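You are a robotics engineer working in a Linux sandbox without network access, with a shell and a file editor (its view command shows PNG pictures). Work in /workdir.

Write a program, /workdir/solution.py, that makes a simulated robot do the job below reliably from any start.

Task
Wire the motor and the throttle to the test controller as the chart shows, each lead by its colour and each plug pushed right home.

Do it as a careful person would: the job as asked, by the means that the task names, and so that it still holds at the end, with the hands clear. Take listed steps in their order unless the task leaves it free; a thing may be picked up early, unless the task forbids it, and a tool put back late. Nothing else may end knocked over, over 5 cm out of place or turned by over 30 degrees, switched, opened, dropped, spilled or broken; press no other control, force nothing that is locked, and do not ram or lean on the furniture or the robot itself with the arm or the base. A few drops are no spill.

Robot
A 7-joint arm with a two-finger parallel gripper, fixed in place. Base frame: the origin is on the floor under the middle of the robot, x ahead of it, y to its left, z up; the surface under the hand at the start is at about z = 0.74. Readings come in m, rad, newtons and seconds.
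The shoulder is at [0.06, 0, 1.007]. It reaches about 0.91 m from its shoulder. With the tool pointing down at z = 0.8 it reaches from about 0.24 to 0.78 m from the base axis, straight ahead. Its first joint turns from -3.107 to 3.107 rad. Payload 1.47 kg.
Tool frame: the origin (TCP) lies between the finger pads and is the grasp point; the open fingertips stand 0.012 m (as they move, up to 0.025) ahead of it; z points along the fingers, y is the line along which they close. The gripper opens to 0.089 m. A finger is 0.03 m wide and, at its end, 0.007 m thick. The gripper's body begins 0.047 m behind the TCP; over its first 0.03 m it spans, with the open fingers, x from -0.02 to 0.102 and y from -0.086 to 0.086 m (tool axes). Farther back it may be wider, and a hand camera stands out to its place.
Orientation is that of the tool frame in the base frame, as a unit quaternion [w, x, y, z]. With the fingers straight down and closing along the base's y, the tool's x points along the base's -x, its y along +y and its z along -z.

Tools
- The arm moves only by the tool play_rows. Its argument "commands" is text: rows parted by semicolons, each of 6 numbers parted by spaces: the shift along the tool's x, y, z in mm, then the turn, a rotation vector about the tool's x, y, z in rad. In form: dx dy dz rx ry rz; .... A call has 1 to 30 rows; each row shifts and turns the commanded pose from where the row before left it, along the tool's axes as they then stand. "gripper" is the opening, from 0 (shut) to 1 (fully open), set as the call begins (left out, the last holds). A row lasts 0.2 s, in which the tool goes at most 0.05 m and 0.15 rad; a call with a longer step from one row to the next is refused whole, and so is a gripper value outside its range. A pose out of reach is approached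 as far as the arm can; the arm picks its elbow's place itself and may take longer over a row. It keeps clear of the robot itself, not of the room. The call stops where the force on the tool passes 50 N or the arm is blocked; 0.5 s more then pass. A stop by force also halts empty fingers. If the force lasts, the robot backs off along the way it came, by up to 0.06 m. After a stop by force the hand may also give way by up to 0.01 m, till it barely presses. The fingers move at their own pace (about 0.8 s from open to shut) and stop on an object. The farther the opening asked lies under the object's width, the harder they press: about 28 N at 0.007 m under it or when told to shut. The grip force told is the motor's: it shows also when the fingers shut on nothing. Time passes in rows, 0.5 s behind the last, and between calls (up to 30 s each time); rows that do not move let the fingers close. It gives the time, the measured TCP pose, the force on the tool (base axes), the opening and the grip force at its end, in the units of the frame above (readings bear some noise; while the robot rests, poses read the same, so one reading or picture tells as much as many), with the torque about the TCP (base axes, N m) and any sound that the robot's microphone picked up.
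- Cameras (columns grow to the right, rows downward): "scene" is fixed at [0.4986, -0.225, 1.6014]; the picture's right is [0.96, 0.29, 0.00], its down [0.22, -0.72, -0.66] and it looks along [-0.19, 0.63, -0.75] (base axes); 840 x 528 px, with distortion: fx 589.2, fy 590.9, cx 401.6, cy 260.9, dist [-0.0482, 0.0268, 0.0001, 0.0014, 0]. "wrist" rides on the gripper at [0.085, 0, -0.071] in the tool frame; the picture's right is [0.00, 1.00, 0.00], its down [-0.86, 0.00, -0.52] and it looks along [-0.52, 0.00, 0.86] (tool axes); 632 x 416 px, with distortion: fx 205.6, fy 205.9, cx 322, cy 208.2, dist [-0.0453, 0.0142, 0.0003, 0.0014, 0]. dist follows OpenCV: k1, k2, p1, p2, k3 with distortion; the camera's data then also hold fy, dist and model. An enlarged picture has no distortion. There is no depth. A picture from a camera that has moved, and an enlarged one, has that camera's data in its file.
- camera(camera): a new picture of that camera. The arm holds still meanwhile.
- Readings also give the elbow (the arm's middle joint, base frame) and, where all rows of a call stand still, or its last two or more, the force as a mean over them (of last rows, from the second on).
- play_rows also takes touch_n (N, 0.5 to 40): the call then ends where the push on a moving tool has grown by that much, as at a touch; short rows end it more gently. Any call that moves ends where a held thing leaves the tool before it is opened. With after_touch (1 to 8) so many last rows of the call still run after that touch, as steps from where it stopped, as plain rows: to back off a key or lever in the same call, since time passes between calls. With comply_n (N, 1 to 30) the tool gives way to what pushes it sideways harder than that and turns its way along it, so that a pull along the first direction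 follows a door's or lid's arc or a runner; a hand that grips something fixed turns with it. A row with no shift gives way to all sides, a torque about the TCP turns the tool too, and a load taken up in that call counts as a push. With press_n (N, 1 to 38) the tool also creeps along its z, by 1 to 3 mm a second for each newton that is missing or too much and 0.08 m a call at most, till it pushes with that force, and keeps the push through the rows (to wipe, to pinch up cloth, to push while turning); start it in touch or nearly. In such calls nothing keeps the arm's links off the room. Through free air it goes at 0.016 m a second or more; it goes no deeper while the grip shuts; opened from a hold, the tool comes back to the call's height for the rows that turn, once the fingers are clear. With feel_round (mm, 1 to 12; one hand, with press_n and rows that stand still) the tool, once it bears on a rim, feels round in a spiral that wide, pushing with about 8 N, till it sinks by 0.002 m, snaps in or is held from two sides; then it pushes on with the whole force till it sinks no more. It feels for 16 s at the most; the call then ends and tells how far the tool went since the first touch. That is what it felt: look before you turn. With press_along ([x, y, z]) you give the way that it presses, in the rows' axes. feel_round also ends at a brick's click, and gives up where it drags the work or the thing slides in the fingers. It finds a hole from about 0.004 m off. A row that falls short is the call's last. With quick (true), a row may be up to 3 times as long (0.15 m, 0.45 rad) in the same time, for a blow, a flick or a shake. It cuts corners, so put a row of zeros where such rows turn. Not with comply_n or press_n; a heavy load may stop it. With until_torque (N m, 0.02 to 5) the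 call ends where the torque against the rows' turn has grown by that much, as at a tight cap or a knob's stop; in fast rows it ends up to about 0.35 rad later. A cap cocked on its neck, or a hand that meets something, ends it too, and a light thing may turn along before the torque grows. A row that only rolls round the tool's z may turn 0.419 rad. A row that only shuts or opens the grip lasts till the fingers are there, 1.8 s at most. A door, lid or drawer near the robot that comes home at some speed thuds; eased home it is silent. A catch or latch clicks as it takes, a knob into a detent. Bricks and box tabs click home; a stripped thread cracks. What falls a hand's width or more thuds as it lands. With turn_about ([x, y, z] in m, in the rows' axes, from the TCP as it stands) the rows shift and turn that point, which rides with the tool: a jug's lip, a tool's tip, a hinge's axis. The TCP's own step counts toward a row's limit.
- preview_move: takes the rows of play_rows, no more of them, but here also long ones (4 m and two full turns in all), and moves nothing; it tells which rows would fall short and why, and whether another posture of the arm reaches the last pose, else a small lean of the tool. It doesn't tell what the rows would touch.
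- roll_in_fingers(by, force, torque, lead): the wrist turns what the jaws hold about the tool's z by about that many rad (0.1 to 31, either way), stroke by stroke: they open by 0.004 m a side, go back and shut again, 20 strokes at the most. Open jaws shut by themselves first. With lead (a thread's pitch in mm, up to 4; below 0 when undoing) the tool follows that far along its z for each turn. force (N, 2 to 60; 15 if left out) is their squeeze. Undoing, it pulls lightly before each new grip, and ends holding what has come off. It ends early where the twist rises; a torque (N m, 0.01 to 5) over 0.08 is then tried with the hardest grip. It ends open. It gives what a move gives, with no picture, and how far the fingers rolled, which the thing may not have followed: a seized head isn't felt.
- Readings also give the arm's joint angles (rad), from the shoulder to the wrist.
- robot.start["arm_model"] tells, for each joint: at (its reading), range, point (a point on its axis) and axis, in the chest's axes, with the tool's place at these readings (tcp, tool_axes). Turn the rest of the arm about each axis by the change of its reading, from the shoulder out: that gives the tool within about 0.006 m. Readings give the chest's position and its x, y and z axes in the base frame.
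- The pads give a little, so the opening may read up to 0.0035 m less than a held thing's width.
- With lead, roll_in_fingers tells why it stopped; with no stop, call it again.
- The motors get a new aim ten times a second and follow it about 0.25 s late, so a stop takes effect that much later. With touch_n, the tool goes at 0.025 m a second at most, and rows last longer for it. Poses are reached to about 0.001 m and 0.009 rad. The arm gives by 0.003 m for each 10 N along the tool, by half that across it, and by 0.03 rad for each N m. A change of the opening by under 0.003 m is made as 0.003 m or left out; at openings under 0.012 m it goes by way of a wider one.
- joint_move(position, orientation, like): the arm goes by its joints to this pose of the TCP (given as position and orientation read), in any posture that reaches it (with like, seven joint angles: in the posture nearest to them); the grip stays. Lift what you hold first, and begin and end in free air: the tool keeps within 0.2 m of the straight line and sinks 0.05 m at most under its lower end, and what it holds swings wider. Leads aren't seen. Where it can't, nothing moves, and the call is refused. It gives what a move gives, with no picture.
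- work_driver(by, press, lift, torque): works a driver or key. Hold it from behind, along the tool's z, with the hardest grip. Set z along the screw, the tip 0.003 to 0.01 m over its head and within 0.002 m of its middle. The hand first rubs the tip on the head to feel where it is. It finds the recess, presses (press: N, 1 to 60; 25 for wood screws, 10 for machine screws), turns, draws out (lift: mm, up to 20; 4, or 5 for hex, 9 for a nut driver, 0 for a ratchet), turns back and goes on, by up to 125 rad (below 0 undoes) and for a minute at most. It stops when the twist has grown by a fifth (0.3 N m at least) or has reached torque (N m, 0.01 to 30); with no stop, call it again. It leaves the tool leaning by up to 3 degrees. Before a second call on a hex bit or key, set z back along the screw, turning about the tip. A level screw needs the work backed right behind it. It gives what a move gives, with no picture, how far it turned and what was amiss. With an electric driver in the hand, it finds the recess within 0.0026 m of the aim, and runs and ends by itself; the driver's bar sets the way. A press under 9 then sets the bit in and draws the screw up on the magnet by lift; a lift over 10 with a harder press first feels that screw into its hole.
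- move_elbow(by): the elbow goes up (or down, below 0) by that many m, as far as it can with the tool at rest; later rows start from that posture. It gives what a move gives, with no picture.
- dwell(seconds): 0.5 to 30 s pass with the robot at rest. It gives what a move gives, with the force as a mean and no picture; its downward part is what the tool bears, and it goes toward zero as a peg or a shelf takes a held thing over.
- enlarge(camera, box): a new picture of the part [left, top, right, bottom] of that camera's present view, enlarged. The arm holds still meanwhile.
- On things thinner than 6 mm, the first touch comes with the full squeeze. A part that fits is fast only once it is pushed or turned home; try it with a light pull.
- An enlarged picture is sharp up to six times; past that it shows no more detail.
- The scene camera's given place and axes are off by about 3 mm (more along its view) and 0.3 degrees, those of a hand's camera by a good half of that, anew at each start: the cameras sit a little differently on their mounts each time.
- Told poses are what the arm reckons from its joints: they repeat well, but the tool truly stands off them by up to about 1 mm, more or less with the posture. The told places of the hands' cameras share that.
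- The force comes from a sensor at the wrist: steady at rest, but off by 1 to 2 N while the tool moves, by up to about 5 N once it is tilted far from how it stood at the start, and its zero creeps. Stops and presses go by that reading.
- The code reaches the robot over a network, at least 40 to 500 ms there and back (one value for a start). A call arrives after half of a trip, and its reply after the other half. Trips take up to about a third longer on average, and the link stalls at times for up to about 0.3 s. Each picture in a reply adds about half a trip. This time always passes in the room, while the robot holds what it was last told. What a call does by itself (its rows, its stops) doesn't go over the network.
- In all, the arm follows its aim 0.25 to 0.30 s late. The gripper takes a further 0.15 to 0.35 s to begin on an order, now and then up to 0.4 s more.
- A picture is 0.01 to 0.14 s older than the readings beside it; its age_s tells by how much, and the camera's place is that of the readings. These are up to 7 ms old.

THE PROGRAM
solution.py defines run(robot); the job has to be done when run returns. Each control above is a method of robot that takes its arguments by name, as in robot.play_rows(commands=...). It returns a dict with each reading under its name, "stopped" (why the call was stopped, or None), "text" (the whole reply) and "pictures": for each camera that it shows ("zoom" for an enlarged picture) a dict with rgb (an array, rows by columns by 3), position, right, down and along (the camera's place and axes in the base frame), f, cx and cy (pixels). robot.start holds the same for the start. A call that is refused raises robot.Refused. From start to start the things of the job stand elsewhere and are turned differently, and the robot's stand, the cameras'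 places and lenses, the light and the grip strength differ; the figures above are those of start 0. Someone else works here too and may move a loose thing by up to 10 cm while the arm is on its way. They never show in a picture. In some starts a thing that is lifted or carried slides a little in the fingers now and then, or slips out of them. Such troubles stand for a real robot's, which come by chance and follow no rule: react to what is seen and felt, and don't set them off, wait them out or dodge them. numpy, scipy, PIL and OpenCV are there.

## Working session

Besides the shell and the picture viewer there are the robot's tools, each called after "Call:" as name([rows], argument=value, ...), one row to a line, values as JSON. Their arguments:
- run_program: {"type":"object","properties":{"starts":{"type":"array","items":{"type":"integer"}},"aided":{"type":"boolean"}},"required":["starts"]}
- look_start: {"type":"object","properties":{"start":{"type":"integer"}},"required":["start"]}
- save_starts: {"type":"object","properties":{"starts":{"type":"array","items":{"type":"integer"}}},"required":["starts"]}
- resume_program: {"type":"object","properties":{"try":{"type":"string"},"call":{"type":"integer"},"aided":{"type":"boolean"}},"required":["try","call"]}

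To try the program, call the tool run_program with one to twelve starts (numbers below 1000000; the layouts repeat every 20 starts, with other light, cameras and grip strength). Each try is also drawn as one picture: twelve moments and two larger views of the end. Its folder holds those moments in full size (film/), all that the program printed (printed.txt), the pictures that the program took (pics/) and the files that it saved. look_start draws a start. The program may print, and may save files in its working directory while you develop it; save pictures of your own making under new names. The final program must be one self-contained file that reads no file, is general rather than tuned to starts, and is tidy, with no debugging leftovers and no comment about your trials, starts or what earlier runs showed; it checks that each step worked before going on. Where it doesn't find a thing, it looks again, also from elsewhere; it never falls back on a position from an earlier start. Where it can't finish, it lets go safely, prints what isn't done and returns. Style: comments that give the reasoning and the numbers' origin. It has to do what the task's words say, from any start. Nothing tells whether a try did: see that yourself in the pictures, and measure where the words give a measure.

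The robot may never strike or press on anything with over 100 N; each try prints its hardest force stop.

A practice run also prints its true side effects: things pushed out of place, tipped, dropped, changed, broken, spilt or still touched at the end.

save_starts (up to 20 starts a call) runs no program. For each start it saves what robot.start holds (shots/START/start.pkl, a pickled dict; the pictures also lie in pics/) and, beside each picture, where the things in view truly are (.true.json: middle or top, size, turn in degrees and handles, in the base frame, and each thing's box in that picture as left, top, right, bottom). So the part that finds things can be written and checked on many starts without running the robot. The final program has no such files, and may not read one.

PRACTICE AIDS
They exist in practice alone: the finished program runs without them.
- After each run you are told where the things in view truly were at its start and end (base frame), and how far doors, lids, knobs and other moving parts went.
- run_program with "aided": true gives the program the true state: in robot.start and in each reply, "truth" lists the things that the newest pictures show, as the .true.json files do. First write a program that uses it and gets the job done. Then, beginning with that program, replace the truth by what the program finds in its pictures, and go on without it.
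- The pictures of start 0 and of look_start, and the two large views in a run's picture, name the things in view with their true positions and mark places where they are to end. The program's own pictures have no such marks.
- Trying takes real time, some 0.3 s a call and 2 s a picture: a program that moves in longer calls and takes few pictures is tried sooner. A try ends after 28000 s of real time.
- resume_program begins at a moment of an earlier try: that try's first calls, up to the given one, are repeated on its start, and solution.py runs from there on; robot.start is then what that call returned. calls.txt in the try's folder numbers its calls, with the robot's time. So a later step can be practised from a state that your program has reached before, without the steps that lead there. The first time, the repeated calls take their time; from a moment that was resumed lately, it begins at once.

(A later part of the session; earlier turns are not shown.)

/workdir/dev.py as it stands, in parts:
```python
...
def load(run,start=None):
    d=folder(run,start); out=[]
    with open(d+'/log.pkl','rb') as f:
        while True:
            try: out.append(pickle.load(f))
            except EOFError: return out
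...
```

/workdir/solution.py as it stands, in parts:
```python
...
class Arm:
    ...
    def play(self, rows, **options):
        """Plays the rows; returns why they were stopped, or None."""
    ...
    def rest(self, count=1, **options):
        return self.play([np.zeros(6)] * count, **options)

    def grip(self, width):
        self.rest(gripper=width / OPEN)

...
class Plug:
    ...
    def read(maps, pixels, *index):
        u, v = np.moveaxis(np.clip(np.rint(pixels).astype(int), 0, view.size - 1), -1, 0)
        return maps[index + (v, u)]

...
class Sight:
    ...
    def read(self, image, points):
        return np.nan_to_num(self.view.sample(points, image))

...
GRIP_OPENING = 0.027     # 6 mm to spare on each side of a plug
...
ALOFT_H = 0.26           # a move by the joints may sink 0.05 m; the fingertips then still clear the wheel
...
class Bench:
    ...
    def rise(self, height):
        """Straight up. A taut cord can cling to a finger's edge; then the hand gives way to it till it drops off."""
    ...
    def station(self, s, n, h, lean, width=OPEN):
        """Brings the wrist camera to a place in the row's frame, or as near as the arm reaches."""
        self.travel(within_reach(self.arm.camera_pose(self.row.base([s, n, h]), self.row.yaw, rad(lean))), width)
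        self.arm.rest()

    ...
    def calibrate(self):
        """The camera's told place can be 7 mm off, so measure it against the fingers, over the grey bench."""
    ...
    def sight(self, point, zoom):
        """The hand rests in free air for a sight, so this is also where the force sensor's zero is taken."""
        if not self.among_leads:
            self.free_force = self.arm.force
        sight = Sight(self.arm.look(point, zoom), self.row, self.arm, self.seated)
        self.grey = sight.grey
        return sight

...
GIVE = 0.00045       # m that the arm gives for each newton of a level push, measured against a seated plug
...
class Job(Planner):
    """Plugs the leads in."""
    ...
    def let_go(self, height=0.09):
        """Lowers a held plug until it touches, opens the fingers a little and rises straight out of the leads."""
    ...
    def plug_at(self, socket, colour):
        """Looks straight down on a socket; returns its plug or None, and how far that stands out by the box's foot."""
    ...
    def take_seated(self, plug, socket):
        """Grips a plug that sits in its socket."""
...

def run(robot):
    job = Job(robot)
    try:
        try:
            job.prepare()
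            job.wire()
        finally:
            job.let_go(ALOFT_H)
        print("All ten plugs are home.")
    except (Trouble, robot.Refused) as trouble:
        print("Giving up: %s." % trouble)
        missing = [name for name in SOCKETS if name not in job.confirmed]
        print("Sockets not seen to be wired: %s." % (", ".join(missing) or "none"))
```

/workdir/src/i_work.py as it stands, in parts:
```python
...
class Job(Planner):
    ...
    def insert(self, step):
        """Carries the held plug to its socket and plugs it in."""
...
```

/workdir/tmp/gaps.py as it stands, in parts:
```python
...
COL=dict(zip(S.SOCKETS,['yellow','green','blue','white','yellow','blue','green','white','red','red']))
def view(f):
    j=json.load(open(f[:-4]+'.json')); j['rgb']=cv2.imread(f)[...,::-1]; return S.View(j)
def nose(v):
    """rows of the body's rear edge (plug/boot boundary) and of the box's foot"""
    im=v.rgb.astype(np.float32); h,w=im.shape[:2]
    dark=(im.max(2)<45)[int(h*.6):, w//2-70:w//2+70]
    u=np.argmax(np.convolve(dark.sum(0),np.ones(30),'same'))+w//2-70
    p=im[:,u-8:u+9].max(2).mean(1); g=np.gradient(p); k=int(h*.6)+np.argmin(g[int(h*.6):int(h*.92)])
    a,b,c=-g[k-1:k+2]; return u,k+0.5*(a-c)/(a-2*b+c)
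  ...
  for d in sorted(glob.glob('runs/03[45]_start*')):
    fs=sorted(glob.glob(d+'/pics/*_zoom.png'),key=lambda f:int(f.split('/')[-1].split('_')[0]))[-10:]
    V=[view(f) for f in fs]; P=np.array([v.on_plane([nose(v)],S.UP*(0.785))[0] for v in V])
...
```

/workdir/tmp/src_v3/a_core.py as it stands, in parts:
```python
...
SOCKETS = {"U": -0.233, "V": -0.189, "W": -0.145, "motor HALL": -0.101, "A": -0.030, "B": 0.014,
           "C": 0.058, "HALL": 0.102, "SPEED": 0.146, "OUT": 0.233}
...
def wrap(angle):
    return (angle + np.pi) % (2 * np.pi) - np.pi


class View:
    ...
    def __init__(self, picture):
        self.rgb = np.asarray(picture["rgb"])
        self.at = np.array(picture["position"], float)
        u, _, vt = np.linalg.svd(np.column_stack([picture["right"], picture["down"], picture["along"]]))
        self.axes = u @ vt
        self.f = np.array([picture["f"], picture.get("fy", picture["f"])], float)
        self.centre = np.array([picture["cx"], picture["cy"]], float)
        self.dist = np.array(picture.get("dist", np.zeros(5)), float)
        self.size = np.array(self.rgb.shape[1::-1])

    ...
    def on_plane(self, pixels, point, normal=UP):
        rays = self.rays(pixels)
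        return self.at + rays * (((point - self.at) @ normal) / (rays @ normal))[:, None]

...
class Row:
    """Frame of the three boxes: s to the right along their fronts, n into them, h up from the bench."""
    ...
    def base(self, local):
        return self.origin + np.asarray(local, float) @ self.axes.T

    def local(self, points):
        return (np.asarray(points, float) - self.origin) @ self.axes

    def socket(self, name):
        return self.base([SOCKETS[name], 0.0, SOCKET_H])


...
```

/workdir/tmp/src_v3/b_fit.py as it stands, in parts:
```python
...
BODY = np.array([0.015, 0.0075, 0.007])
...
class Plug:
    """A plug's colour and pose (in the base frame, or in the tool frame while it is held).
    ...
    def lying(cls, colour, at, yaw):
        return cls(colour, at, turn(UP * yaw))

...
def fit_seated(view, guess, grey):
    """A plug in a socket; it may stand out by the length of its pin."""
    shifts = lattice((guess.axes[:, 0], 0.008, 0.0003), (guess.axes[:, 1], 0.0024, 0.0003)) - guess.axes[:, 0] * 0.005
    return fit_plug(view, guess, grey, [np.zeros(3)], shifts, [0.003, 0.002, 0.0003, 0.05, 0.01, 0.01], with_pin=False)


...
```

```bash
cd /workdir && cat > tmp/hist.py <<'E'
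# every straight-down look at a socket in a try, in order
import sys; sys.path.insert(0,'tmp')
from gaps import *
d=sys.argv[1]; want=sys.argv[2]
fs=sorted(glob.glob(d+'/pics/*_zoom.png'),key=lambda f:int(f.split('/')[-1].split('_')[0]))
V=[view(f) for f in fs[-10:]]; P=np.array([v.on_plane([nose(v)],S.UP*(0.785))[0] for v in V])
yaw=np.arctan2(*(P[-1]-P[0])[1::-1])+np.pi/2; yaw=np.round(yaw/(np.pi/4))*np.pi/4
row=S.Row([0,0,0.74],yaw); s=np.array(list(S.SOCKETS.values())); L=row.local(P)
row=S.Row(row.base([np.median(L[:,0]-s),np.median(L[:,1])+0.030,0]),yaw)
grey=np.median(V[0].rgb[-100:].reshape(-1,3),0).astype(np.float32); ims=[]
for f in fs:
    j=json.load(open(f[:-4]+'.json')); l=row.local(j['position'])
    if not(980<j['f']<1080 and abs(l[2]-.19)<.004 and abs(l[1]+.035)<.008): continue
    name=min(S.SOCKETS,key=lambda k:abs(S.SOCKETS[k]-l[0])); v=view(f)
    g=S.Plug.lying(COL[name],row.socket(name)-row.normal*S.BODY[0],yaw); fit=S.fit_seated(v,g,grey)
    print(f.split('/')[-1],name,'gap %.2f yaw %.1f sup %.2f'%((g.at-fit.at)@row.normal*1000,np.degrees(S.wrap(fit.yaw-yaw)),fit.support))
    if name==want:
        im=cv2.imread(f)[:,150:480].copy(); cv2.putText(im,f.split('/')[-1],(4,16),0,.55,(0,0,255),2); ims.append(im)
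cv2.imwrite(sys.argv[3],np.hstack(ims))
E
python3 tmp/hist.py runs/042_start822 U tmp/h1.png; echo; python3 tmp/hist.py runs/041_start802 A tmp/h2.png; python3 - <<'E'
import cv2,numpy as np
a,b=cv2.imread('/workdir/tmp/h1.png'),cv2.imread('/workdir/tmp/h2.png')
w=max(a.shape[1],b.shape[1]); p=lambda x:np.pad(x,((0,0),(0,w-x.shape[1]),(0,0)))
cv2.imwrite('/workdir/tmp/m.png',np.vstack([p(a),p(b)]))
E
```

```text
096_zoom.png U gap -0.46 yaw 0.2 sup 0.83
153_zoom.png B gap -0.22 yaw 0.2 sup 0.82
205_zoom.png A gap -0.20 yaw 0.2 sup 0.83
254_zoom.png W gap -0.45 yaw 0.0 sup 0.83
306_zoom.png HALL gap -0.11 yaw -0.0 sup 0.83
359_zoom.png motor HALL gap -0.40 yaw -0.0 sup 0.59
438_zoom.png C gap -0.17 yaw 0.0 sup 0.86
579_zoom.png V gap -0.35 yaw -0.3 sup 0.84
628_zoom.png SPEED gap -0.00 yaw -0.4 sup 0.84
680_zoom.png OUT gap -0.05 yaw -0.0 sup 0.79
685_zoom.png U gap -0.03 yaw 2.5 sup 0.76
688_zoom.png V gap -0.18 yaw -0.2 sup 0.91
691_zoom.png W gap -0.49 yaw 0.3 sup 0.83
694_zoom.png motor HALL gap -0.35 yaw 0.7 sup 0.74
697_zoom.png A gap -0.29 yaw -0.2 sup 0.69
700_zoom.png B gap -0.36 yaw 0.2 sup 0.89
703_zoom.png C gap 0.00 yaw -0.1 sup 0.91
706_zoom.png HALL gap -0.13 yaw -0.4 sup 0.79
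709_zoom.png SPEED gap 0.11 yaw 0.1 sup 0.84
712_zoom.png OUT gap -0.21 yaw -0.1 sup 0.83

096_zoom.png U gap -0.27 yaw -0.0 sup 0.34
154_zoom.png B gap -0.55 yaw -0.1 sup 0.47
209_zoom.png A gap 0.20 yaw 0.1 sup 0.71
259_zoom.png W gap -0.46 yaw -0.1 sup 0.59
311_zoom.png HALL gap -0.58 yaw -0.1 sup 0.45
363_zoom.png motor HALL gap -0.59 yaw 0.1 sup 0.36
444_zoom.png C gap -0.53 yaw 0.2 sup 0.67
555_zoom.png V gap -0.59 yaw -0.1 sup 0.53
605_zoom.png SPEED gap -0.54 yaw -0.1 sup 0.65
655_zoom.png OUT gap -0.79 yaw 0.2 sup 0.58
660_zoom.png U gap -0.41 yaw 0.3 sup 0.42
663_zoom.png V gap -0.30 yaw -0.2 sup 0.53
666_zoom.png W gap -0.52 yaw 0.0 sup 0.40
669_zoom.png motor HALL gap -0.85 yaw 0.2 sup 0.44
672_zoom.png A gap -0.28 yaw -1.6 sup 0.42
675_zoom.png B gap -0.48 yaw 0.1 sup 0.52
678_zoom.png C gap -0.45 yaw -0.1 sup 0.59
681_zoom.png HALL gap -0.52 yaw -0.2 sup 0.47
684_zoom.png SPEED gap -0.39 yaw -0.0 sup 0.69
687_zoom.png OUT gap -0.24 yaw 0.2 sup 0.60
```

View /workdir/tmp/m.png

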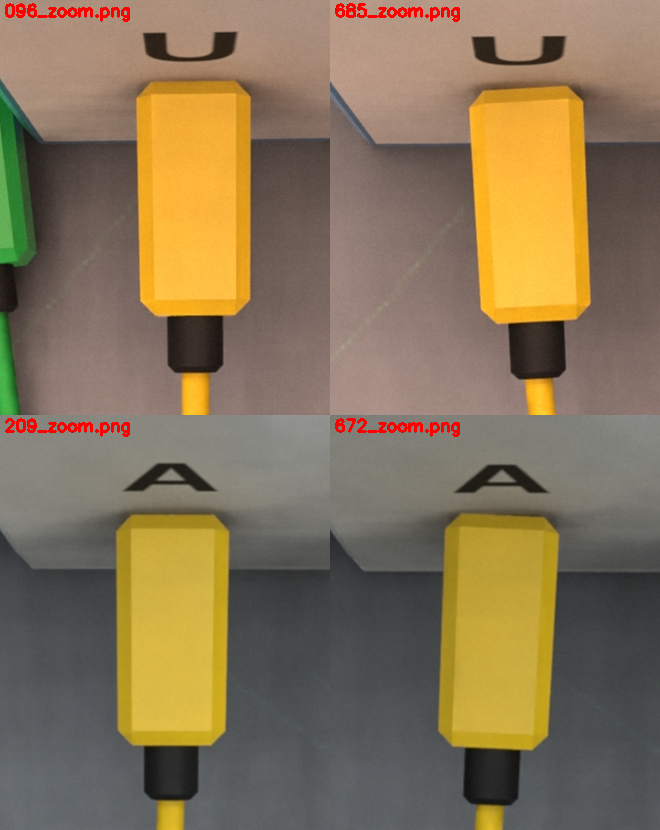

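```bash
cd /workdir && sed -n 165,305p solution.py; sed -n 1000,1197p solution.py; tail -5 runs/042_start822/calls.txt; tail -4 runs/041_start802/calls.txt
```

```text
            best = (score, Row(guesses[k, :3] - UP * SOCKET_H, np.arctan2(guesses[k, 3], -guesses[k, 4])))
    return best


class Pose:
    """A pose of the hand: the TCP, the way that its camera side faces, and how far the fingers lean that way."""

    def __init__(self, at, yaw, lean):
        self.at, self.lean = np.array(at, float), lean
        # The last joint stands mid-range when the camera faces away from the shoulder, so yaw is unwrapped from there.
        outward = np.arctan2(self.at[1] - SHOULDER[1], self.at[0] - SHOULDER[0])
        self.twist = wrap(yaw - outward)
        self.yaw = outward + self.twist
        x = heading(yaw) * np.cos(lean) + UP * np.sin(lean)
        z = heading(yaw) * np.sin(lean) - UP * np.cos(lean)
        self.axes = np.column_stack([x, np.cross(z, x), z])

    @classmethod
    def of(cls, at, axes):
        ahead = np.cross(UP, axes[:, 1])
        return cls(at, np.arctan2(ahead[1], ahead[0]), np.arctan2(axes[2, 0], axes[:, 0] @ ahead))

    def shifted(self, by):
        return Pose(self.at + by, self.yaw, self.lean)

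    def raised_to(self, height):
        return self.shifted(UP * max(0.0, BENCH_Z + height - self.at[2]))

    def toward(self, goal, step=0.035):
        """The poses on the way, one for each row."""
        spin = np.hypot(goal.yaw - self.yaw, goal.lean - self.lean)
        count = int(np.ceil(max(1e-6, np.linalg.norm(goal.at - self.at) / step, spin / 0.13)))
        return [Pose(self.at + t * (goal.at - self.at), self.yaw + t * (goal.yaw - self.yaw),
                     self.lean + t * (goal.lean - self.lean)) for t in np.arange(1, count + 1) / count]


class Arm:
    """Moves in the base frame. Each move is reckoned from the measured pose, so errors don't add up."""

    def __init__(self, robot):
        self.robot, self.sounds = robot, ""
        self.note(robot.start)
        self.lens = View(robot.start["pictures"]["wrist"])
        # The wrist camera's axes and told place in the tool frame, and how far it truly sits off that place.
        self.mount = self.axes.T @ self.lens.axes
        self.eye = (self.lens.at - self.at) @ self.axes
        self.eye_error = np.zeros(3)

    def note(self, reply):
        self.at = np.array(reply["position"], float)
        w, x, y, z = reply["orientation"]
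        self.axes = Rotation.from_quat([x, y, z, w]).as_matrix()
        self.pose = Pose.of(self.at, self.axes)
        self.force = np.array(reply["wrist_force"], float)
        self.width = reply["grip_width"]
        self.sounds += str(reply.get("heard", ""))
        return reply.get("stopped")

    def play(self, rows, **options):
        """Plays the rows; returns why they were stopped, or None."""
        for first in range(0, len(rows), 30):
            text = "; ".join(" ".join("%.5f" % v for v in row) for row in rows[first:first + 30])
            stopped = self.note(self.robot.play_rows(commands=text, **options))
            if stopped:
                return stopped
        return None

    def go(self, *goals, step=0.035, **options):
        """Straight from pose to pose, with a still row at each corner so that it isn't cut."""
        rows, last, at, axes = [], self.pose, self.at, self.axes
        for goal in goals:
            if goal is not goals[-1] and len(last.toward(goal, 0.001)) == 1 and abs(goal.yaw - last.yaw) < 0.01:
                continue
            for pose in last.toward(goal, step):
                rows.append(np.r_[(pose.at - at) @ axes * 1000, turn_vector(axes.T @ pose.axes)])
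                at, axes = pose.at, pose.axes
            rows.append(np.zeros(6))
            last = goal
        stopped = self.play(rows, **options)
        # In a long move the elbow drifts aside, where the robot's own body may block it; on top it is free again.
        if stopped and "robot's body" in stopped:
            self.note(self.robot.move_elbow(by=0.3))
        return stopped

    def swing(self, goal):
        """Goes by the joints, in free air, and ends with the elbow on top.

        High up, the first and third joints stand nearly in line, and straight moves wind them up against each other.
        """
        x, y, z, w = Rotation.from_matrix(goal.axes).as_quat()
        like = [goal.yaw - goal.twist, 0.3, 0.0, 1.6, 0.0, 1.0, -goal.twist]
        try:
            return self.note(self.robot.joint_move(position=goal.at.tolist(), orientation=[w, x, y, z], like=like))
        except self.robot.Refused:
            return self.go(goal)

    def settle(self, goal):
        """A move ends up to 1 mm off; going again from the measured pose takes that out."""
        for _ in range(2):
            if np.linalg.norm(self.at - goal.at) < 0.0005 or self.go(goal):
                break

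    def shift(self, by, **options):
        return self.go(self.pose.shifted(by), **options)

    def rest(self, count=1, **options):
        return self.play([np.zeros(6)] * count, **options)

    def grip(self, width):
        self.rest(gripper=width / OPEN)

    def camera_pose(self, at, yaw, lean):
        """The pose that brings the wrist camera to a point."""
        return Pose(at - Pose(at, yaw, lean).axes @ self.eye, yaw, lean)

    def picture(self, camera, lens, point, zoom):
        """A new picture, enlarged round a point of the room if one is given."""
        if point is None:
            return View(self.robot.camera(camera=camera)["pictures"][camera])
        half = lens.size / zoom / 2
        middle = np.clip(lens.pixels(point), half, lens.size - half)
        box = [int(round(v)) for v in np.r_[middle - half, middle + half]]
        return View(self.robot.enlarge(camera=camera, box=box)["pictures"]["zoom"])

    def look(self, point=None, zoom=1.0):
        """A picture from the wrist camera, with that camera's true place."""
        self.lens.at, self.lens.axes = self.at + self.axes @ (self.eye + self.eye_error), self.axes @ self.mount
        view = self.picture("wrist", self.lens, point, zoom)
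        view.at = view.at + self.axes @ self.eye_error
        return view

    def scene(self, point=None, zoom=1.0):
        return self.picture("scene", View(self.robot.start["pictures"]["scene"]), point, zoom)


# ---- Measuring a plug, the fingers and the sockets in a picture ----

# Plug frame: origin in the middle of the body, x toward the pin, z up as it sits in its socket.
# Half the body's size, the length of the black boot behind it, and each pin's length, half width and half height.
BODY = np.array([0.015, 0.0075, 0.007])
CHAMFER = 0.002

class Trouble(Exception):
    """A step didn't work; the hand lets go and the bench is looked over again."""


def grasp_pose(plug, yaw, lean):
    """The pads' front corner 3 mm behind the end of the body, their lowest corner 0.3 mm over the bench."""
    front = FINGER_HALF * np.cos(lean) + FINGER_TIP * np.sin(lean)
    drop = FINGER_TIP * np.cos(lean) + FINGER_HALF * abs(np.sin(lean))
    return Pose(plug.at + heading(yaw) * (BODY[0] - 0.003 - front) + UP * (drop + 0.0003 - BODY[2]), yaw, lean)


def holding(held, at, yaw):
    """The hand's pose that brings a held plug level, to this place and pointing this way."""
    axes = turn(UP * yaw) @ held.axes.T
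    pose = Pose.of(at, axes)
    return pose.shifted(-pose.axes @ held.at)


class Bench:
    """The hand at the bench: finding the boxes, looking, and moving clear of things."""

    def __init__(self, robot):
        self.arm = Arm(robot)
        self.row = None
        self.seated = {}
        self.among_leads = False
        self.free_force = self.arm.force
        self.grey = None

    def room(self, pose, width=GRIP_OPENING):
        return hand_room(self.row, pose, width, self.seated)

    def fits(self, pose, width=GRIP_OPENING):
        return in_reach(pose) and self.room(pose, width) > 0

    def move(self, *poses, **options):
        """Once the fingers have been among the leads, the hand feels its way until it has been aloft again."""
        if self.among_leads:
            options["touch_n"] = SNAG_N
        stopped = self.arm.go(*poses, step=0.03, **options)
        if stopped or np.linalg.norm(self.arm.at - poses[-1].at) > 0.008:
            raise Trouble("the hand didn't get where it was sent")

    def rise(self, height):
        """Straight up. A taut cord can cling to a finger's edge; then the hand gives way to it till it drops off."""
        arm = self.arm
        for _ in range(8):
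            pull = arm.force - self.free_force
            if self.among_leads and np.linalg.norm(pull) > 1.5:
                ways = [arm.pose.shifted(pull / np.linalg.norm(pull) * length).raised_to(0.035)
                        for length in (0.035, 0.02, 0.01, 0.004)]
                arm.go(next((way for way in ways if self.fits(way, arm.width)), arm.pose), step=0.005, touch_n=SNAG_N)
            if arm.go(within_reach(arm.pose.raised_to(height)), step=0.02, touch_n=3):
                continue
            # No cord that is plugged in at both ends reaches as high as ALOFT_H.
            self.among_leads &= height < ALOFT_H
            # The sensor's zero shifts by up to 2 N when the hand turns; unlike a cord's pull, that stays the same.
            left = arm.force - self.free_force
            if not self.among_leads or np.linalg.norm(left) < 1.5 or np.linalg.norm(left - pull) < 0.7:
                return
        raise Trouble("a cord has caught on the hand")

    def travel(self, goal, width):
        """With the hand empty: up as far as the way needs, across, and down. Nothing on the bench overhangs it."""
        arm, opening = self.arm, {"gripper": width / OPEN}
        aloft = [within_reach(pose.raised_to(ALOFT_H)) for pose in (arm.pose, goal)]
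        by_joints = max(arm.at[2], goal.at[2]) > BENCH_Z + 0.16
        for height in np.arange(0.09, 0.34, 0.03):
            start, end = arm.pose.raised_to(height), goal.raised_to(height)
            legs = [(start, aloft[0]), (aloft[1], end)] if by_joints else [(start, end)]
            way = [pose for a, b in legs for pose in [a] + a.toward(b, 0.02)]
            if min(self.room(pose, max(width, arm.width)) for pose in way) > 0.012:
                break
        if start.at[2] > arm.at[2] + 0.002 and abs(width - arm.width) > 0.005:
            self.move(start)
        if not by_joints:
            return self.move(start, end, goal, **opening)
        if self.among_leads:
            self.rise(ALOFT_H)
        elif arm.at[2] < BENCH_Z + ALOFT_H - 0.005:
            self.move(start, aloft[0])
        if arm.swing(aloft[1]):
            raise Trouble("the hand was stopped on its way")
        return self.move(end, goal, **opening)

    def station(self, s, n, h, lean, width=OPEN):
        """Brings the wrist camera to a place in the row's frame, or as near as the arm reaches."""
        self.travel(within_reach(self.arm.camera_pose(self.row.base([s, n, h]), self.row.yaw, rad(lean))), width)
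        self.arm.rest()

    def glimpse(self, place, yaw):
        """The best match of the row as seen from 0.36 m above a place, which shows the bench up to 0.3 m ahead."""
        arm = self.arm
        camera = place * [1, 1, 0] + UP * (BENCH_Z + 0.36)
        arm.swing(within_reach(arm.camera_pose(camera, yaw, rad(30))))
        arm.rest()
        views = arm.look(), arm.look(camera + heading(yaw) * 0.18 - UP * 0.32, 1.5)
        return max(map(find_row, views), key=lambda match: match[0])

    def find_boxes(self):
        """A first, rough place of the row. Specks can mimic its pattern, but not at one place from two viewpoints.

        After the start's pictures, each find is looked at from the front; without one, the hand looks all round.
        """
        arm, found = self.arm, []
        bearings = arm.pose.yaw - arm.pose.twist + np.array([0.0, -0.5, 0.5, -1.0, 1.0, -1.5])
        looks = [(SHOULDER + heading(yaw) * radius, yaw) for radius in (0.47, 0.38) for yaw in bearings]
        matches = [find_row(View(picture)) for picture in arm.robot.start["pictures"].values()]
        for _ in range(20):
            for score, row in sorted((match for match in matches if match[0] > 3.5), key=lambda match: match[0]):
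                # A row that shows only in part may be matched one pitch of the sockets (0.044 m) aside.
                for other_score, other in found:
                    if np.linalg.norm(row.origin - other.origin) < 0.06 and abs(wrap(row.yaw - other.yaw)) < 0.1:
                        self.row = row if score > other_score else other
                        return
                found.append((score, row))
                looks.insert(0, (row.base([0, -0.18, 0]), row.yaw))
            if not looks:
                break
            matches = [self.glimpse(*looks.pop(0))]
        raise Trouble("the sockets are nowhere in sight")

    def calibrate(self):
        """The camera's told place can be 7 mm off, so measure it against the fingers, over the grey bench."""
        arm = self.arm
        for s in (0.0, 0.15, -0.15, 0.3):
            self.station(s, -0.12, 0.36, 15, width=0.03)
            arm.grip(0.03)
            view = arm.look(arm.at + arm.axes @ [0.005, 0, 0.02], 6)
            offset, miss = camera_offset(view, arm.at, arm.axes, arm.width)
            if np.sort(miss)[len(miss) * 3 // 4] < 0.0002:
                arm.eye_error = offset
                return
        raise Trouble("the fingers don't show clearly in the wrist camera")

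    def measure_sockets(self):
        """An overview, then five close pictures along the row, all with the hand turned alike."""
        for s, n, h in ((0.0, -0.16, 0.31), (0.04, -0.19, 0.28), (-0.04, -0.13, 0.34)):
            self.station(s, n, h, 27)
            score, row = find_row(self.arm.look(self.row.base([0, 0, SOCKET_H]), 1.3))
            if score < 4.5 or np.linalg.norm(row.origin - self.row.origin) > 0.1:
                continue
            self.row, views = row, []
            for s in (-0.2, -0.1, 0.0, 0.1, 0.2):
                self.station(s, -0.10, 0.21, 20)
                views.append(self.arm.look(row.base([s, 0, SOCKET_H]), 2.2))
            # Shifted by one pitch, the pattern still fits seven holes, so those shifts are tried as well.
            rows = [fit_row(views, Row(row.base([shift, 0, 0]), row.yaw))[0] for shift in (0, -0.044, 0.044)]
            self.row, count, miss = max((fit_row(views, row) for row in rows), key=lambda fit: fit[1])
            if count > 8 and miss < 0.0004:
                return
        raise Trouble("the sockets can't be measured")

    def read_wiring(self):
        """The chart from the scene camera, once two pictures agree. The arm moves between them, as it may hide it."""
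        arm, readings = self.arm, []
        views = [View(arm.robot.start["pictures"]["scene"])]
        for s in (0.2, -0.3, 0.3, 0.0, -0.15):
            views.append(arm.scene(self.row.base([0.05, 0.3, 0.17]), 1.5))
            for view in views:
                tries = (read_chart(view, self.row, vivid) for vivid in (0.45, 0.3))
                wiring = next(filter(None, tries), None)
                if wiring and wiring in readings:
                    return wiring
                readings.append(wiring)
            self.station(s, -0.18, 0.25, 10)
            views = [arm.scene()]
        raise Trouble("the chart can't be read")

    def sight(self, point, zoom):
        """The hand rests in free air for a sight, so this is also where the force sensor's zero is taken."""
        if not self.among_leads:
            self.free_force = self.arm.force
        sight = Sight(self.arm.look(point, zoom), self.row, self.arm, self.seated)
        self.grey = sight.grey
        return sight

    def survey(self, wanted, least):
        """Looks the bench over from `least` places, and from more while any of the wanted plugs doesn't show well."""
        survey, side = Survey(self.row), 1 if self.row.local(self.arm.at)[0] > 0 else -1
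        stations = [(0.30 * side, -0.07, 0.38), (0.0, -0.12, 0.38), (-0.30 * side, -0.07, 0.38),
                    (-0.17 * side, -0.12, 0.28), (0.17 * side, -0.12, 0.28), (0.42 * side, 0.04, 0.38),
                    (0.0, -0.22, 0.34), (-0.42 * side, 0.04, 0.38)]
        for k, (s, n, h) in enumerate(stations):
            found = {colour: sum(plug.support > 0.7 for plug in survey.plugs[colour]) for colour in wanted}
            if k >= least and all(found[colour] >= count for colour, count in wanted.items()):
                break
            self.station(s, n, h, 18)
            survey.add(self.sight(self.row.base([s, n - 0.03, 0]), 1.7), wanted)
        return survey


# ---- Planning ----

# One plug and the socket that it is to go into; `other` is the lead's second plug while that is loose and in sight.
Step = collections.namedtuple("Step", "plug socket other")
BEST_MERIT = 2.5         # of a plug that points at the boxes and has no cord within 0.03 m
653 1123.2 s enlarge
654 1125.3 s play_rows
655 1126.2 s play_rows
656 1126.3 s enlarge
657 1134.1 s play_rows
629 1048.8 s play_rows
630 1049.5 s play_rows
631 1049.6 s enlarge
632 1057.4 s play_rows
```

```bash
cd /workdir && python3 - <<'E'
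src=open('tmp/final_v3.py').read()
src=src[:src.index('def run(robot):')]+'''def run(robot):
    robot.start["pictures"]["wrist"] = robot.camera(camera="wrist")["pictures"]["wrist"]
    job = Job(robot); arm = job.arm
    job.row = row = Row([0.561, 0.118, 0.74], 0.0)
    job.seated = dict(zip(SOCKETS, ['yellow','green','blue','white','yellow','blue','green','white','red','red']))
    job.calibrate()
    job.station(0, -0.12, 0.38, 18); job.sight(row.base([0, -0.15, 0]), 1.7)
    for socket in ("U", "A", "W", "B"):
        try:
            plug, proud = job.plug_at(socket, job.seated[socket])
            print(socket, "proud %.2f" % (proud * 1000), row.local(plug.at).round(4))
            job.take_seated(plug, socket)
            arm.rest(2)
            start, log = arm.at, []
            arm.sounds = ""
            peak = 0
            for k in range(30):
                force = (arm.force - job.free_force) @ row.axes
                log.append("%.1f/%.1f%s" % (-(arm.at - start) @ row.normal * 1000, force[1], arm.sounds)); arm.sounds = ""
                peak = max(peak, force[1])
                if (peak > 3 and force[1] < 0.4 * peak) or -(arm.at - start) @ row.normal > 0.006 or peak > 38:
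                    break
                step = GIVE * force; step[1] = -GIVE * 1.5
                arm.play([np.r_[row.axes @ step @ arm.axes * 1000, 0, 0, 0]])
            print("  mm/N:", " ".join(log))
            job.held = None
            arm.grip(GRIP_OPENING); job.rise(0.09)
            plug, proud = job.plug_at(socket, job.seated[socket])
            print("  after: proud %.2f" % (proud * 1000))
        except Trouble as t:
            print(socket, t); job.held = None; job.let_go(ALOFT_H)
    job.let_go(ALOFT_H)
'''
open('solution.py','w').write(src)
E
python3 -c "import ast;ast.parse(open('/workdir/solution.py').read())"
```

```text
(no output)
```

Call:
resume_program(try="042_start822", call=657)

```text
start 822: the program crashed; ended at 1150 s after 14 calls; force stops 0; side effects: none; picture: runs/043_start822/film.png
truly, at the start (base frame, m): yellow lead middle [0.342, 0.313, 0.744]; yellow plug middle [0.462, 0.285, 0.747], turned -122.0 degrees; yellow plug middle [0.42, 0.217, 0.747], turned -122.0 degrees; green lead middle [0.436, 0.42, 0.743]; green plug middle [0.551, 0.466, 0.747], turned -87.0 degrees; green plug middle [0.555, 0.387, 0.747], turned -86.0 degrees; blue lead middle [0.386, 0.237, 0.743]; blue plug middle [0.509, 0.226, 0.747], turned -114.0 degrees; blue plug middle [0.477, 0.153, 0.747], turned -114.0 degrees; white lead middle [0.307, 0.021, 0.743]; white plug middle [0.416, 0.082, 0.747], turned -79.0 degrees; white plug middle [0.431, 0.004, 0.747], turned -79.0 degrees; red lead middle [0.381, -0.208, 0.743]; red plug middle [0.485, -0.138, 0.747], turned -74.0 degrees; red plug middle [0.507, -0.215, 0.747], turned -74.0 degrees
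truly, at the end (base frame, m): yellow lead middle [0.438, 0.249, 0.761]; yellow plug middle [0.545, 0.35, 0.78], turned -87.0 degrees; yellow plug middle [0.546, 0.148, 0.78], turned -91.0 degrees; green lead middle [0.449, 0.184, 0.763]; green plug middle [0.546, 0.307, 0.78], turned -90.0 degrees; green plug middle [0.546, 0.06, 0.78], turned -90.0 degrees; blue lead middle [0.435, 0.182, 0.757]; blue plug middle [0.546, 0.263, 0.78], turned -90.0 degrees; blue plug middle [0.546, 0.104, 0.78], turned -90.0 degrees; white lead middle [0.439, 0.118, 0.762]; white plug middle [0.547, 0.219, 0.78], turned -90.0 degrees; white plug middle [0.547, 0.016, 0.78], turned -91.0 degrees; red lead middle [0.431, -0.068, 0.76]; red plug middle [0.548, -0.028, 0.78], turned -90.0 degrees; red plug middle [0.548, -0.115, 0.78], turned -90.0 degrees
U proud 1.26 [-0.2318 -0.0149  0.0401]
Traceback (most recent call last):
  File "solution.py", line 1902, in run
    job.take_seated(plug, socket)
    ~~~~~~~~~~~~~~~^^^^^^^^^^^^^^
  File "solution.py", line 1740, in take_seated
    grasp = self.direct_grasp(plug, socket)
  File "solution.py", line 1288, in direct_grasp
    if abs(end.yaw - start.yaw - self.turn_needed(plug, socket)) > np.pi:
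                                 ~~~~~~~~~~~~~~~~^^^^^^^^^^^^^^
  File "solution.py", line 1278, in turn_needed
    outward = rad(60 if socket == self.wiring[plug.colour][1] else -60)
                                  ~~~~~~~~~~~^^^^^^^^^^^^^
KeyError: 'yellow'
```

```bash
cd /workdir && python3 - <<'E'
s=open('solution.py').read()
s=s.replace("    job.calibrate()\n    job.station(0,","    job.wiring = {'yellow':('U','A'),'green':('V','C'),'blue':('W','B'),'white':('motor HALL','HALL'),'red':('OUT','SPEED')}\n    job.calibrate()\n    job.station(0,")
open('solution.py','w').write(s); open('tmp/pulltest.py','w').write(s)
E
sed -n 686,732p solution.py; sed -n 1270,1296p solution.py
```

```text
def read_chart(view, row, vivid):
    """{colour: its two sockets} from a picture of the chart, or None if the lines don't show whole.

    The chart lists U, V, W downward on the left and A, B, C on the right, joined by lines in the leads' colours,
    with the throttle's red line below them. Only the HALL sockets take the white blades. A pixel counts for a line
    from `vivid` times its colour's full saturation; blur thins the colour out.
    """
    # The board leans back by about 32 degrees behind the boxes; unroll that plane at 2 mm a pixel.
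    right, up = np.meshgrid(np.arange(-0.55, 0.65, 0.002), np.arange(-0.15, 0.50, 0.002))
    points = row.base(np.stack([right, 0.26 + up * np.sin(rad(32)), 0.085 + up * np.cos(rad(32))], -1))
    sheet = np.nan_to_num(view.sample(points, view.rgb.astype(np.float32)))
    light = sheet.min(2)
    paper = np.median(sheet[light >= np.percentile(light, 94)], 0) + 1e-3
    maps = {name: share > 0.5 for name, share in colour_maps(sheet / paper * 2, vivid - 0.1, vivid + 0.1).items()}
    blank = ((sheet / paper).min(2) > 0.7).astype(np.float32)
    labels, count = ndimage.label(maps["red"], np.ones((3, 3)))
    for bar in np.argsort(-np.bincount(labels.ravel())[1:])[:min(count, 12)] + 1:
        dots = np.argwhere(labels == bar)[:, ::-1].astype(float)
        middle = dots.mean(0)
        along = np.linalg.eigh((dots - middle).T @ (dots - middle))[1][:, 1]
        frame = np.sign(along[0]) * np.column_stack([along, [-along[1], along[0]]])
        length, thickness = np.ptp((dots - middle) @ frame, axis=0)
        if length < 30 or length < 5 * thickness or abs(along[0]) < 0.8:
            continue
        beside = corners(np.linspace(-0.35, 0.35, 8), (-0.12, 0.12), (0,))[:, :2] * length @ frame.T + middle
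        ends = {colour: line_ends(maps[colour], middle, frame / length) for colour in ("yellow", "green", "blue")}
        if np.nan_to_num(sample(blank, beside)).mean() < 0.8 or None in ends.values():
            continue
        # The ends have to form three evenly spaced rows that are level from side to side.
        rows = np.sort(list(ends.values()), axis=0)
        gaps = np.diff(rows, axis=0)
        if gaps.min() > 0.12 and gaps.max() < 1.3 * gaps.min() and np.ptp(rows, axis=1).max() < 0.4 * gaps.min():
            left, right = (sorted(ends, key=lambda colour: -ends[colour][side]) for side in (0, 1))
            wiring = {colour: ("UVW"[left.index(colour)], "ABC"[right.index(colour)]) for colour in ends}
            return {**wiring, "white": ("motor HALL", "HALL"), "red": ("SPEED", "OUT")}
    return None


# ---- Room for the hand ----

# What stands on the bench, in the row's frame, measured in pictures. Blocks: s from, to, n from, to, top.
BLOCKS = [(-0.262, 0.277, 0.0, 0.145, 0.095),      # the three boxes
          (-0.055, 0.175, 0.028, 0.135, 0.108),    # cooling fins
          (-0.450, 0.550, 0.230, 0.600, 0.600)]    # the chart
# Upright cylinders: s, n, radius, top.
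        return holding(held, self.row.socket(socket) - self.row.normal * (BODY[0] + gap), self.row.yaw)

    def turn_needed(self, plug, socket):
        """How far a plug has to be turned on its way into its socket.

        One that points more than 120 degrees away from the boxes has to swing round by its outer side. The other way
        round, its cord would ring it and come to lie across its pin.
        """
        outward = rad(60 if socket == self.wiring[plug.colour][1] else -60)
        return wrap(self.row.yaw - plug.yaw - outward) + outward

    def direct_grasp(self, plug, socket):
        """A grasp with which the plug can go straight into its socket, or None.

        The less the hand leans, the more of the pads bears on the plug; but it has to lean to keep its camera off
        the motor's wheel, and leaning reaches farther. 2.5 degrees are kept in hand for a plug that lies tilted.
        """
        start, end = Pose(plug.at, plug.yaw, 0.0), Pose(self.row.socket(socket), self.row.yaw, 0.0)
        if abs(end.yaw - start.yaw - self.turn_needed(plug, socket)) > np.pi:
            return None
        for lean in rad([15, 20, 25, 29]):
            grasp, less = grasp_pose(plug, plug.yaw, lean), grasp_pose(plug, plug.yaw, lean - rad(2.5))
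            if self.fits(grasp) and all(self.fits(self.home(plug.seen_from(pose.at, pose.axes), socket))
                                        for pose in (grasp, less)):
                return grasp
        return None
```

Call:
resume_program(try="042_start822", call=657)

```text
start 822: the program ran to its end; ended at 1336 s after 140 calls; force stops 0; side effects: none; picture: runs/044_start822/film.png
truly, at the start (base frame, m): yellow lead middle [0.342, 0.313, 0.744]; yellow plug middle [0.462, 0.285, 0.747], turned -122.0 degrees; yellow plug middle [0.42, 0.217, 0.747], turned -122.0 degrees; green lead middle [0.436, 0.42, 0.743]; green plug middle [0.551, 0.466, 0.747], turned -87.0 degrees; green plug middle [0.555, 0.387, 0.747], turned -86.0 degrees; blue lead middle [0.386, 0.237, 0.743]; blue plug middle [0.509, 0.226, 0.747], turned -114.0 degrees; blue plug middle [0.477, 0.153, 0.747], turned -114.0 degrees; white lead middle [0.307, 0.021, 0.743]; white plug middle [0.416, 0.082, 0.747], turned -79.0 degrees; white plug middle [0.431, 0.004, 0.747], turned -79.0 degrees; red lead middle [0.381, -0.208, 0.743]; red plug middle [0.485, -0.138, 0.747], turned -74.0 degrees; red plug middle [0.507, -0.215, 0.747], turned -74.0 degrees
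truly, at the end (base frame, m): yellow lead middle [0.431, 0.248, 0.745]; yellow plug middle [0.538, 0.356, 0.747], turned -62.0 degrees; yellow plug middle [0.537, 0.147, 0.747], turned -115.0 degrees; green lead middle [0.45, 0.186, 0.76]; green plug middle [0.546, 0.307, 0.78], turned -90.0 degrees; green plug middle [0.546, 0.06, 0.78], turned -90.0 degrees; blue lead middle [0.424, 0.185, 0.743]; blue plug middle [0.537, 0.268, 0.747], turned -76.0 degrees; blue plug middle [0.537, 0.102, 0.747], turned -107.0 degrees; white lead middle [0.439, 0.119, 0.76]; white plug middle [0.547, 0.219, 0.78], turned -90.0 degrees; white plug middle [0.547, 0.016, 0.78], turned -91.0 degrees; red lead middle [0.431, -0.068, 0.76]; red plug middle [0.548, -0.028, 0.78], turned -90.0 degrees; red plug middle [0.548, -0.115, 0.78], turned -90.0 degrees; wiring chart middle [0.858, 0.006, 0.928], turned -95.0 degrees
U proud 1.27 [-0.2314 -0.0148  0.0401]
  mm/N: 0.0/0.2 0.0/0.1 0.0/2.4 0.1/4.2 0.1/4.4 0.1/6.0 0.2/7.7 0.2/7.5 0.2/9.3 0.2/9.7 0.3/9.7 0.3/13.2 0.3/14.1 0.5/15.2 0.5/14.9 0.7/14.5 1.1/15.1 1.8/15.0 2.9/15.0 3.0/14.9 13.4/-0.1pop
  after: proud 6.49
A proud 0.60 [-0.03   -0.0148  0.0402]
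  mm/N: 0.0/-0.2 0.0/2.3 0.1/5.4 0.1/5.1 0.1/6.2 0.2/8.9 0.2/9.3 0.2/11.3 0.3/11.5 0.4/12.7 1.1/12.8 3.1/12.0 3.1/11.7 3.6/13.1 3.6/12.8 11.0/-0.2pop
  after: proud 6.50
W proud 0.85 [-0.1444 -0.0148  0.0399]
  mm/N: 0.0/-0.3 0.0/0.0 0.1/2.9 0.1/3.0 0.1/4.7 0.1/4.7 0.2/8.0 0.2/7.6 0.2/10.4 0.2/11.2 0.3/11.2 0.3/13.0 0.4/14.1 0.8/15.4 1.1/15.2 1.1/15.3 1.9/15.5 2.6/15.7 2.7/15.6 3.6/15.7 12.6/0.2pop
  after: proud 8.15
B proud 0.45 [ 0.0143 -0.0149  0.0398]
  mm/N: 0.0/-0.3 0.0/-0.2 0.1/2.4 0.1/3.3 0.2/5.7 0.2/8.0 0.2/7.8 0.2/9.7 0.3/11.6 0.3/11.6 1.0/12.5 2.1/12.5 2.2/11.8 3.2/12.9 3.7/12.9 8.2/1.7pop
  after: proud 8.28
```

```bash
cd /workdir && cp tmp/final_v3.py solution.py && cmp solution.py runs/042_start837/solution.py && cmp solution.py runs/041_start800/solution.py && echo "identical to the tried file" && python3 -c "import ast;ast.parse(open('solution.py').read());print('parses')" && grep -nE "open\(|pickle|truth|import os|np\.load|imread" solution.py; tail -14 solution.py
```

```text
identical to the tried file
parses

def run(robot):
    job = Job(robot)
    try:
        try:
            job.prepare()
            job.wire()
        finally:
            job.let_go(ALOFT_H)
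        print("All ten plugs are home.")
    except (Trouble, robot.Refused) as trouble:
        print("Giving up: %s." % trouble)
        missing = [name for name in SOCKETS if name not in job.confirmed]
        print("Sockets not seen to be wired: %s." % (", ".join(missing) or "none"))
```

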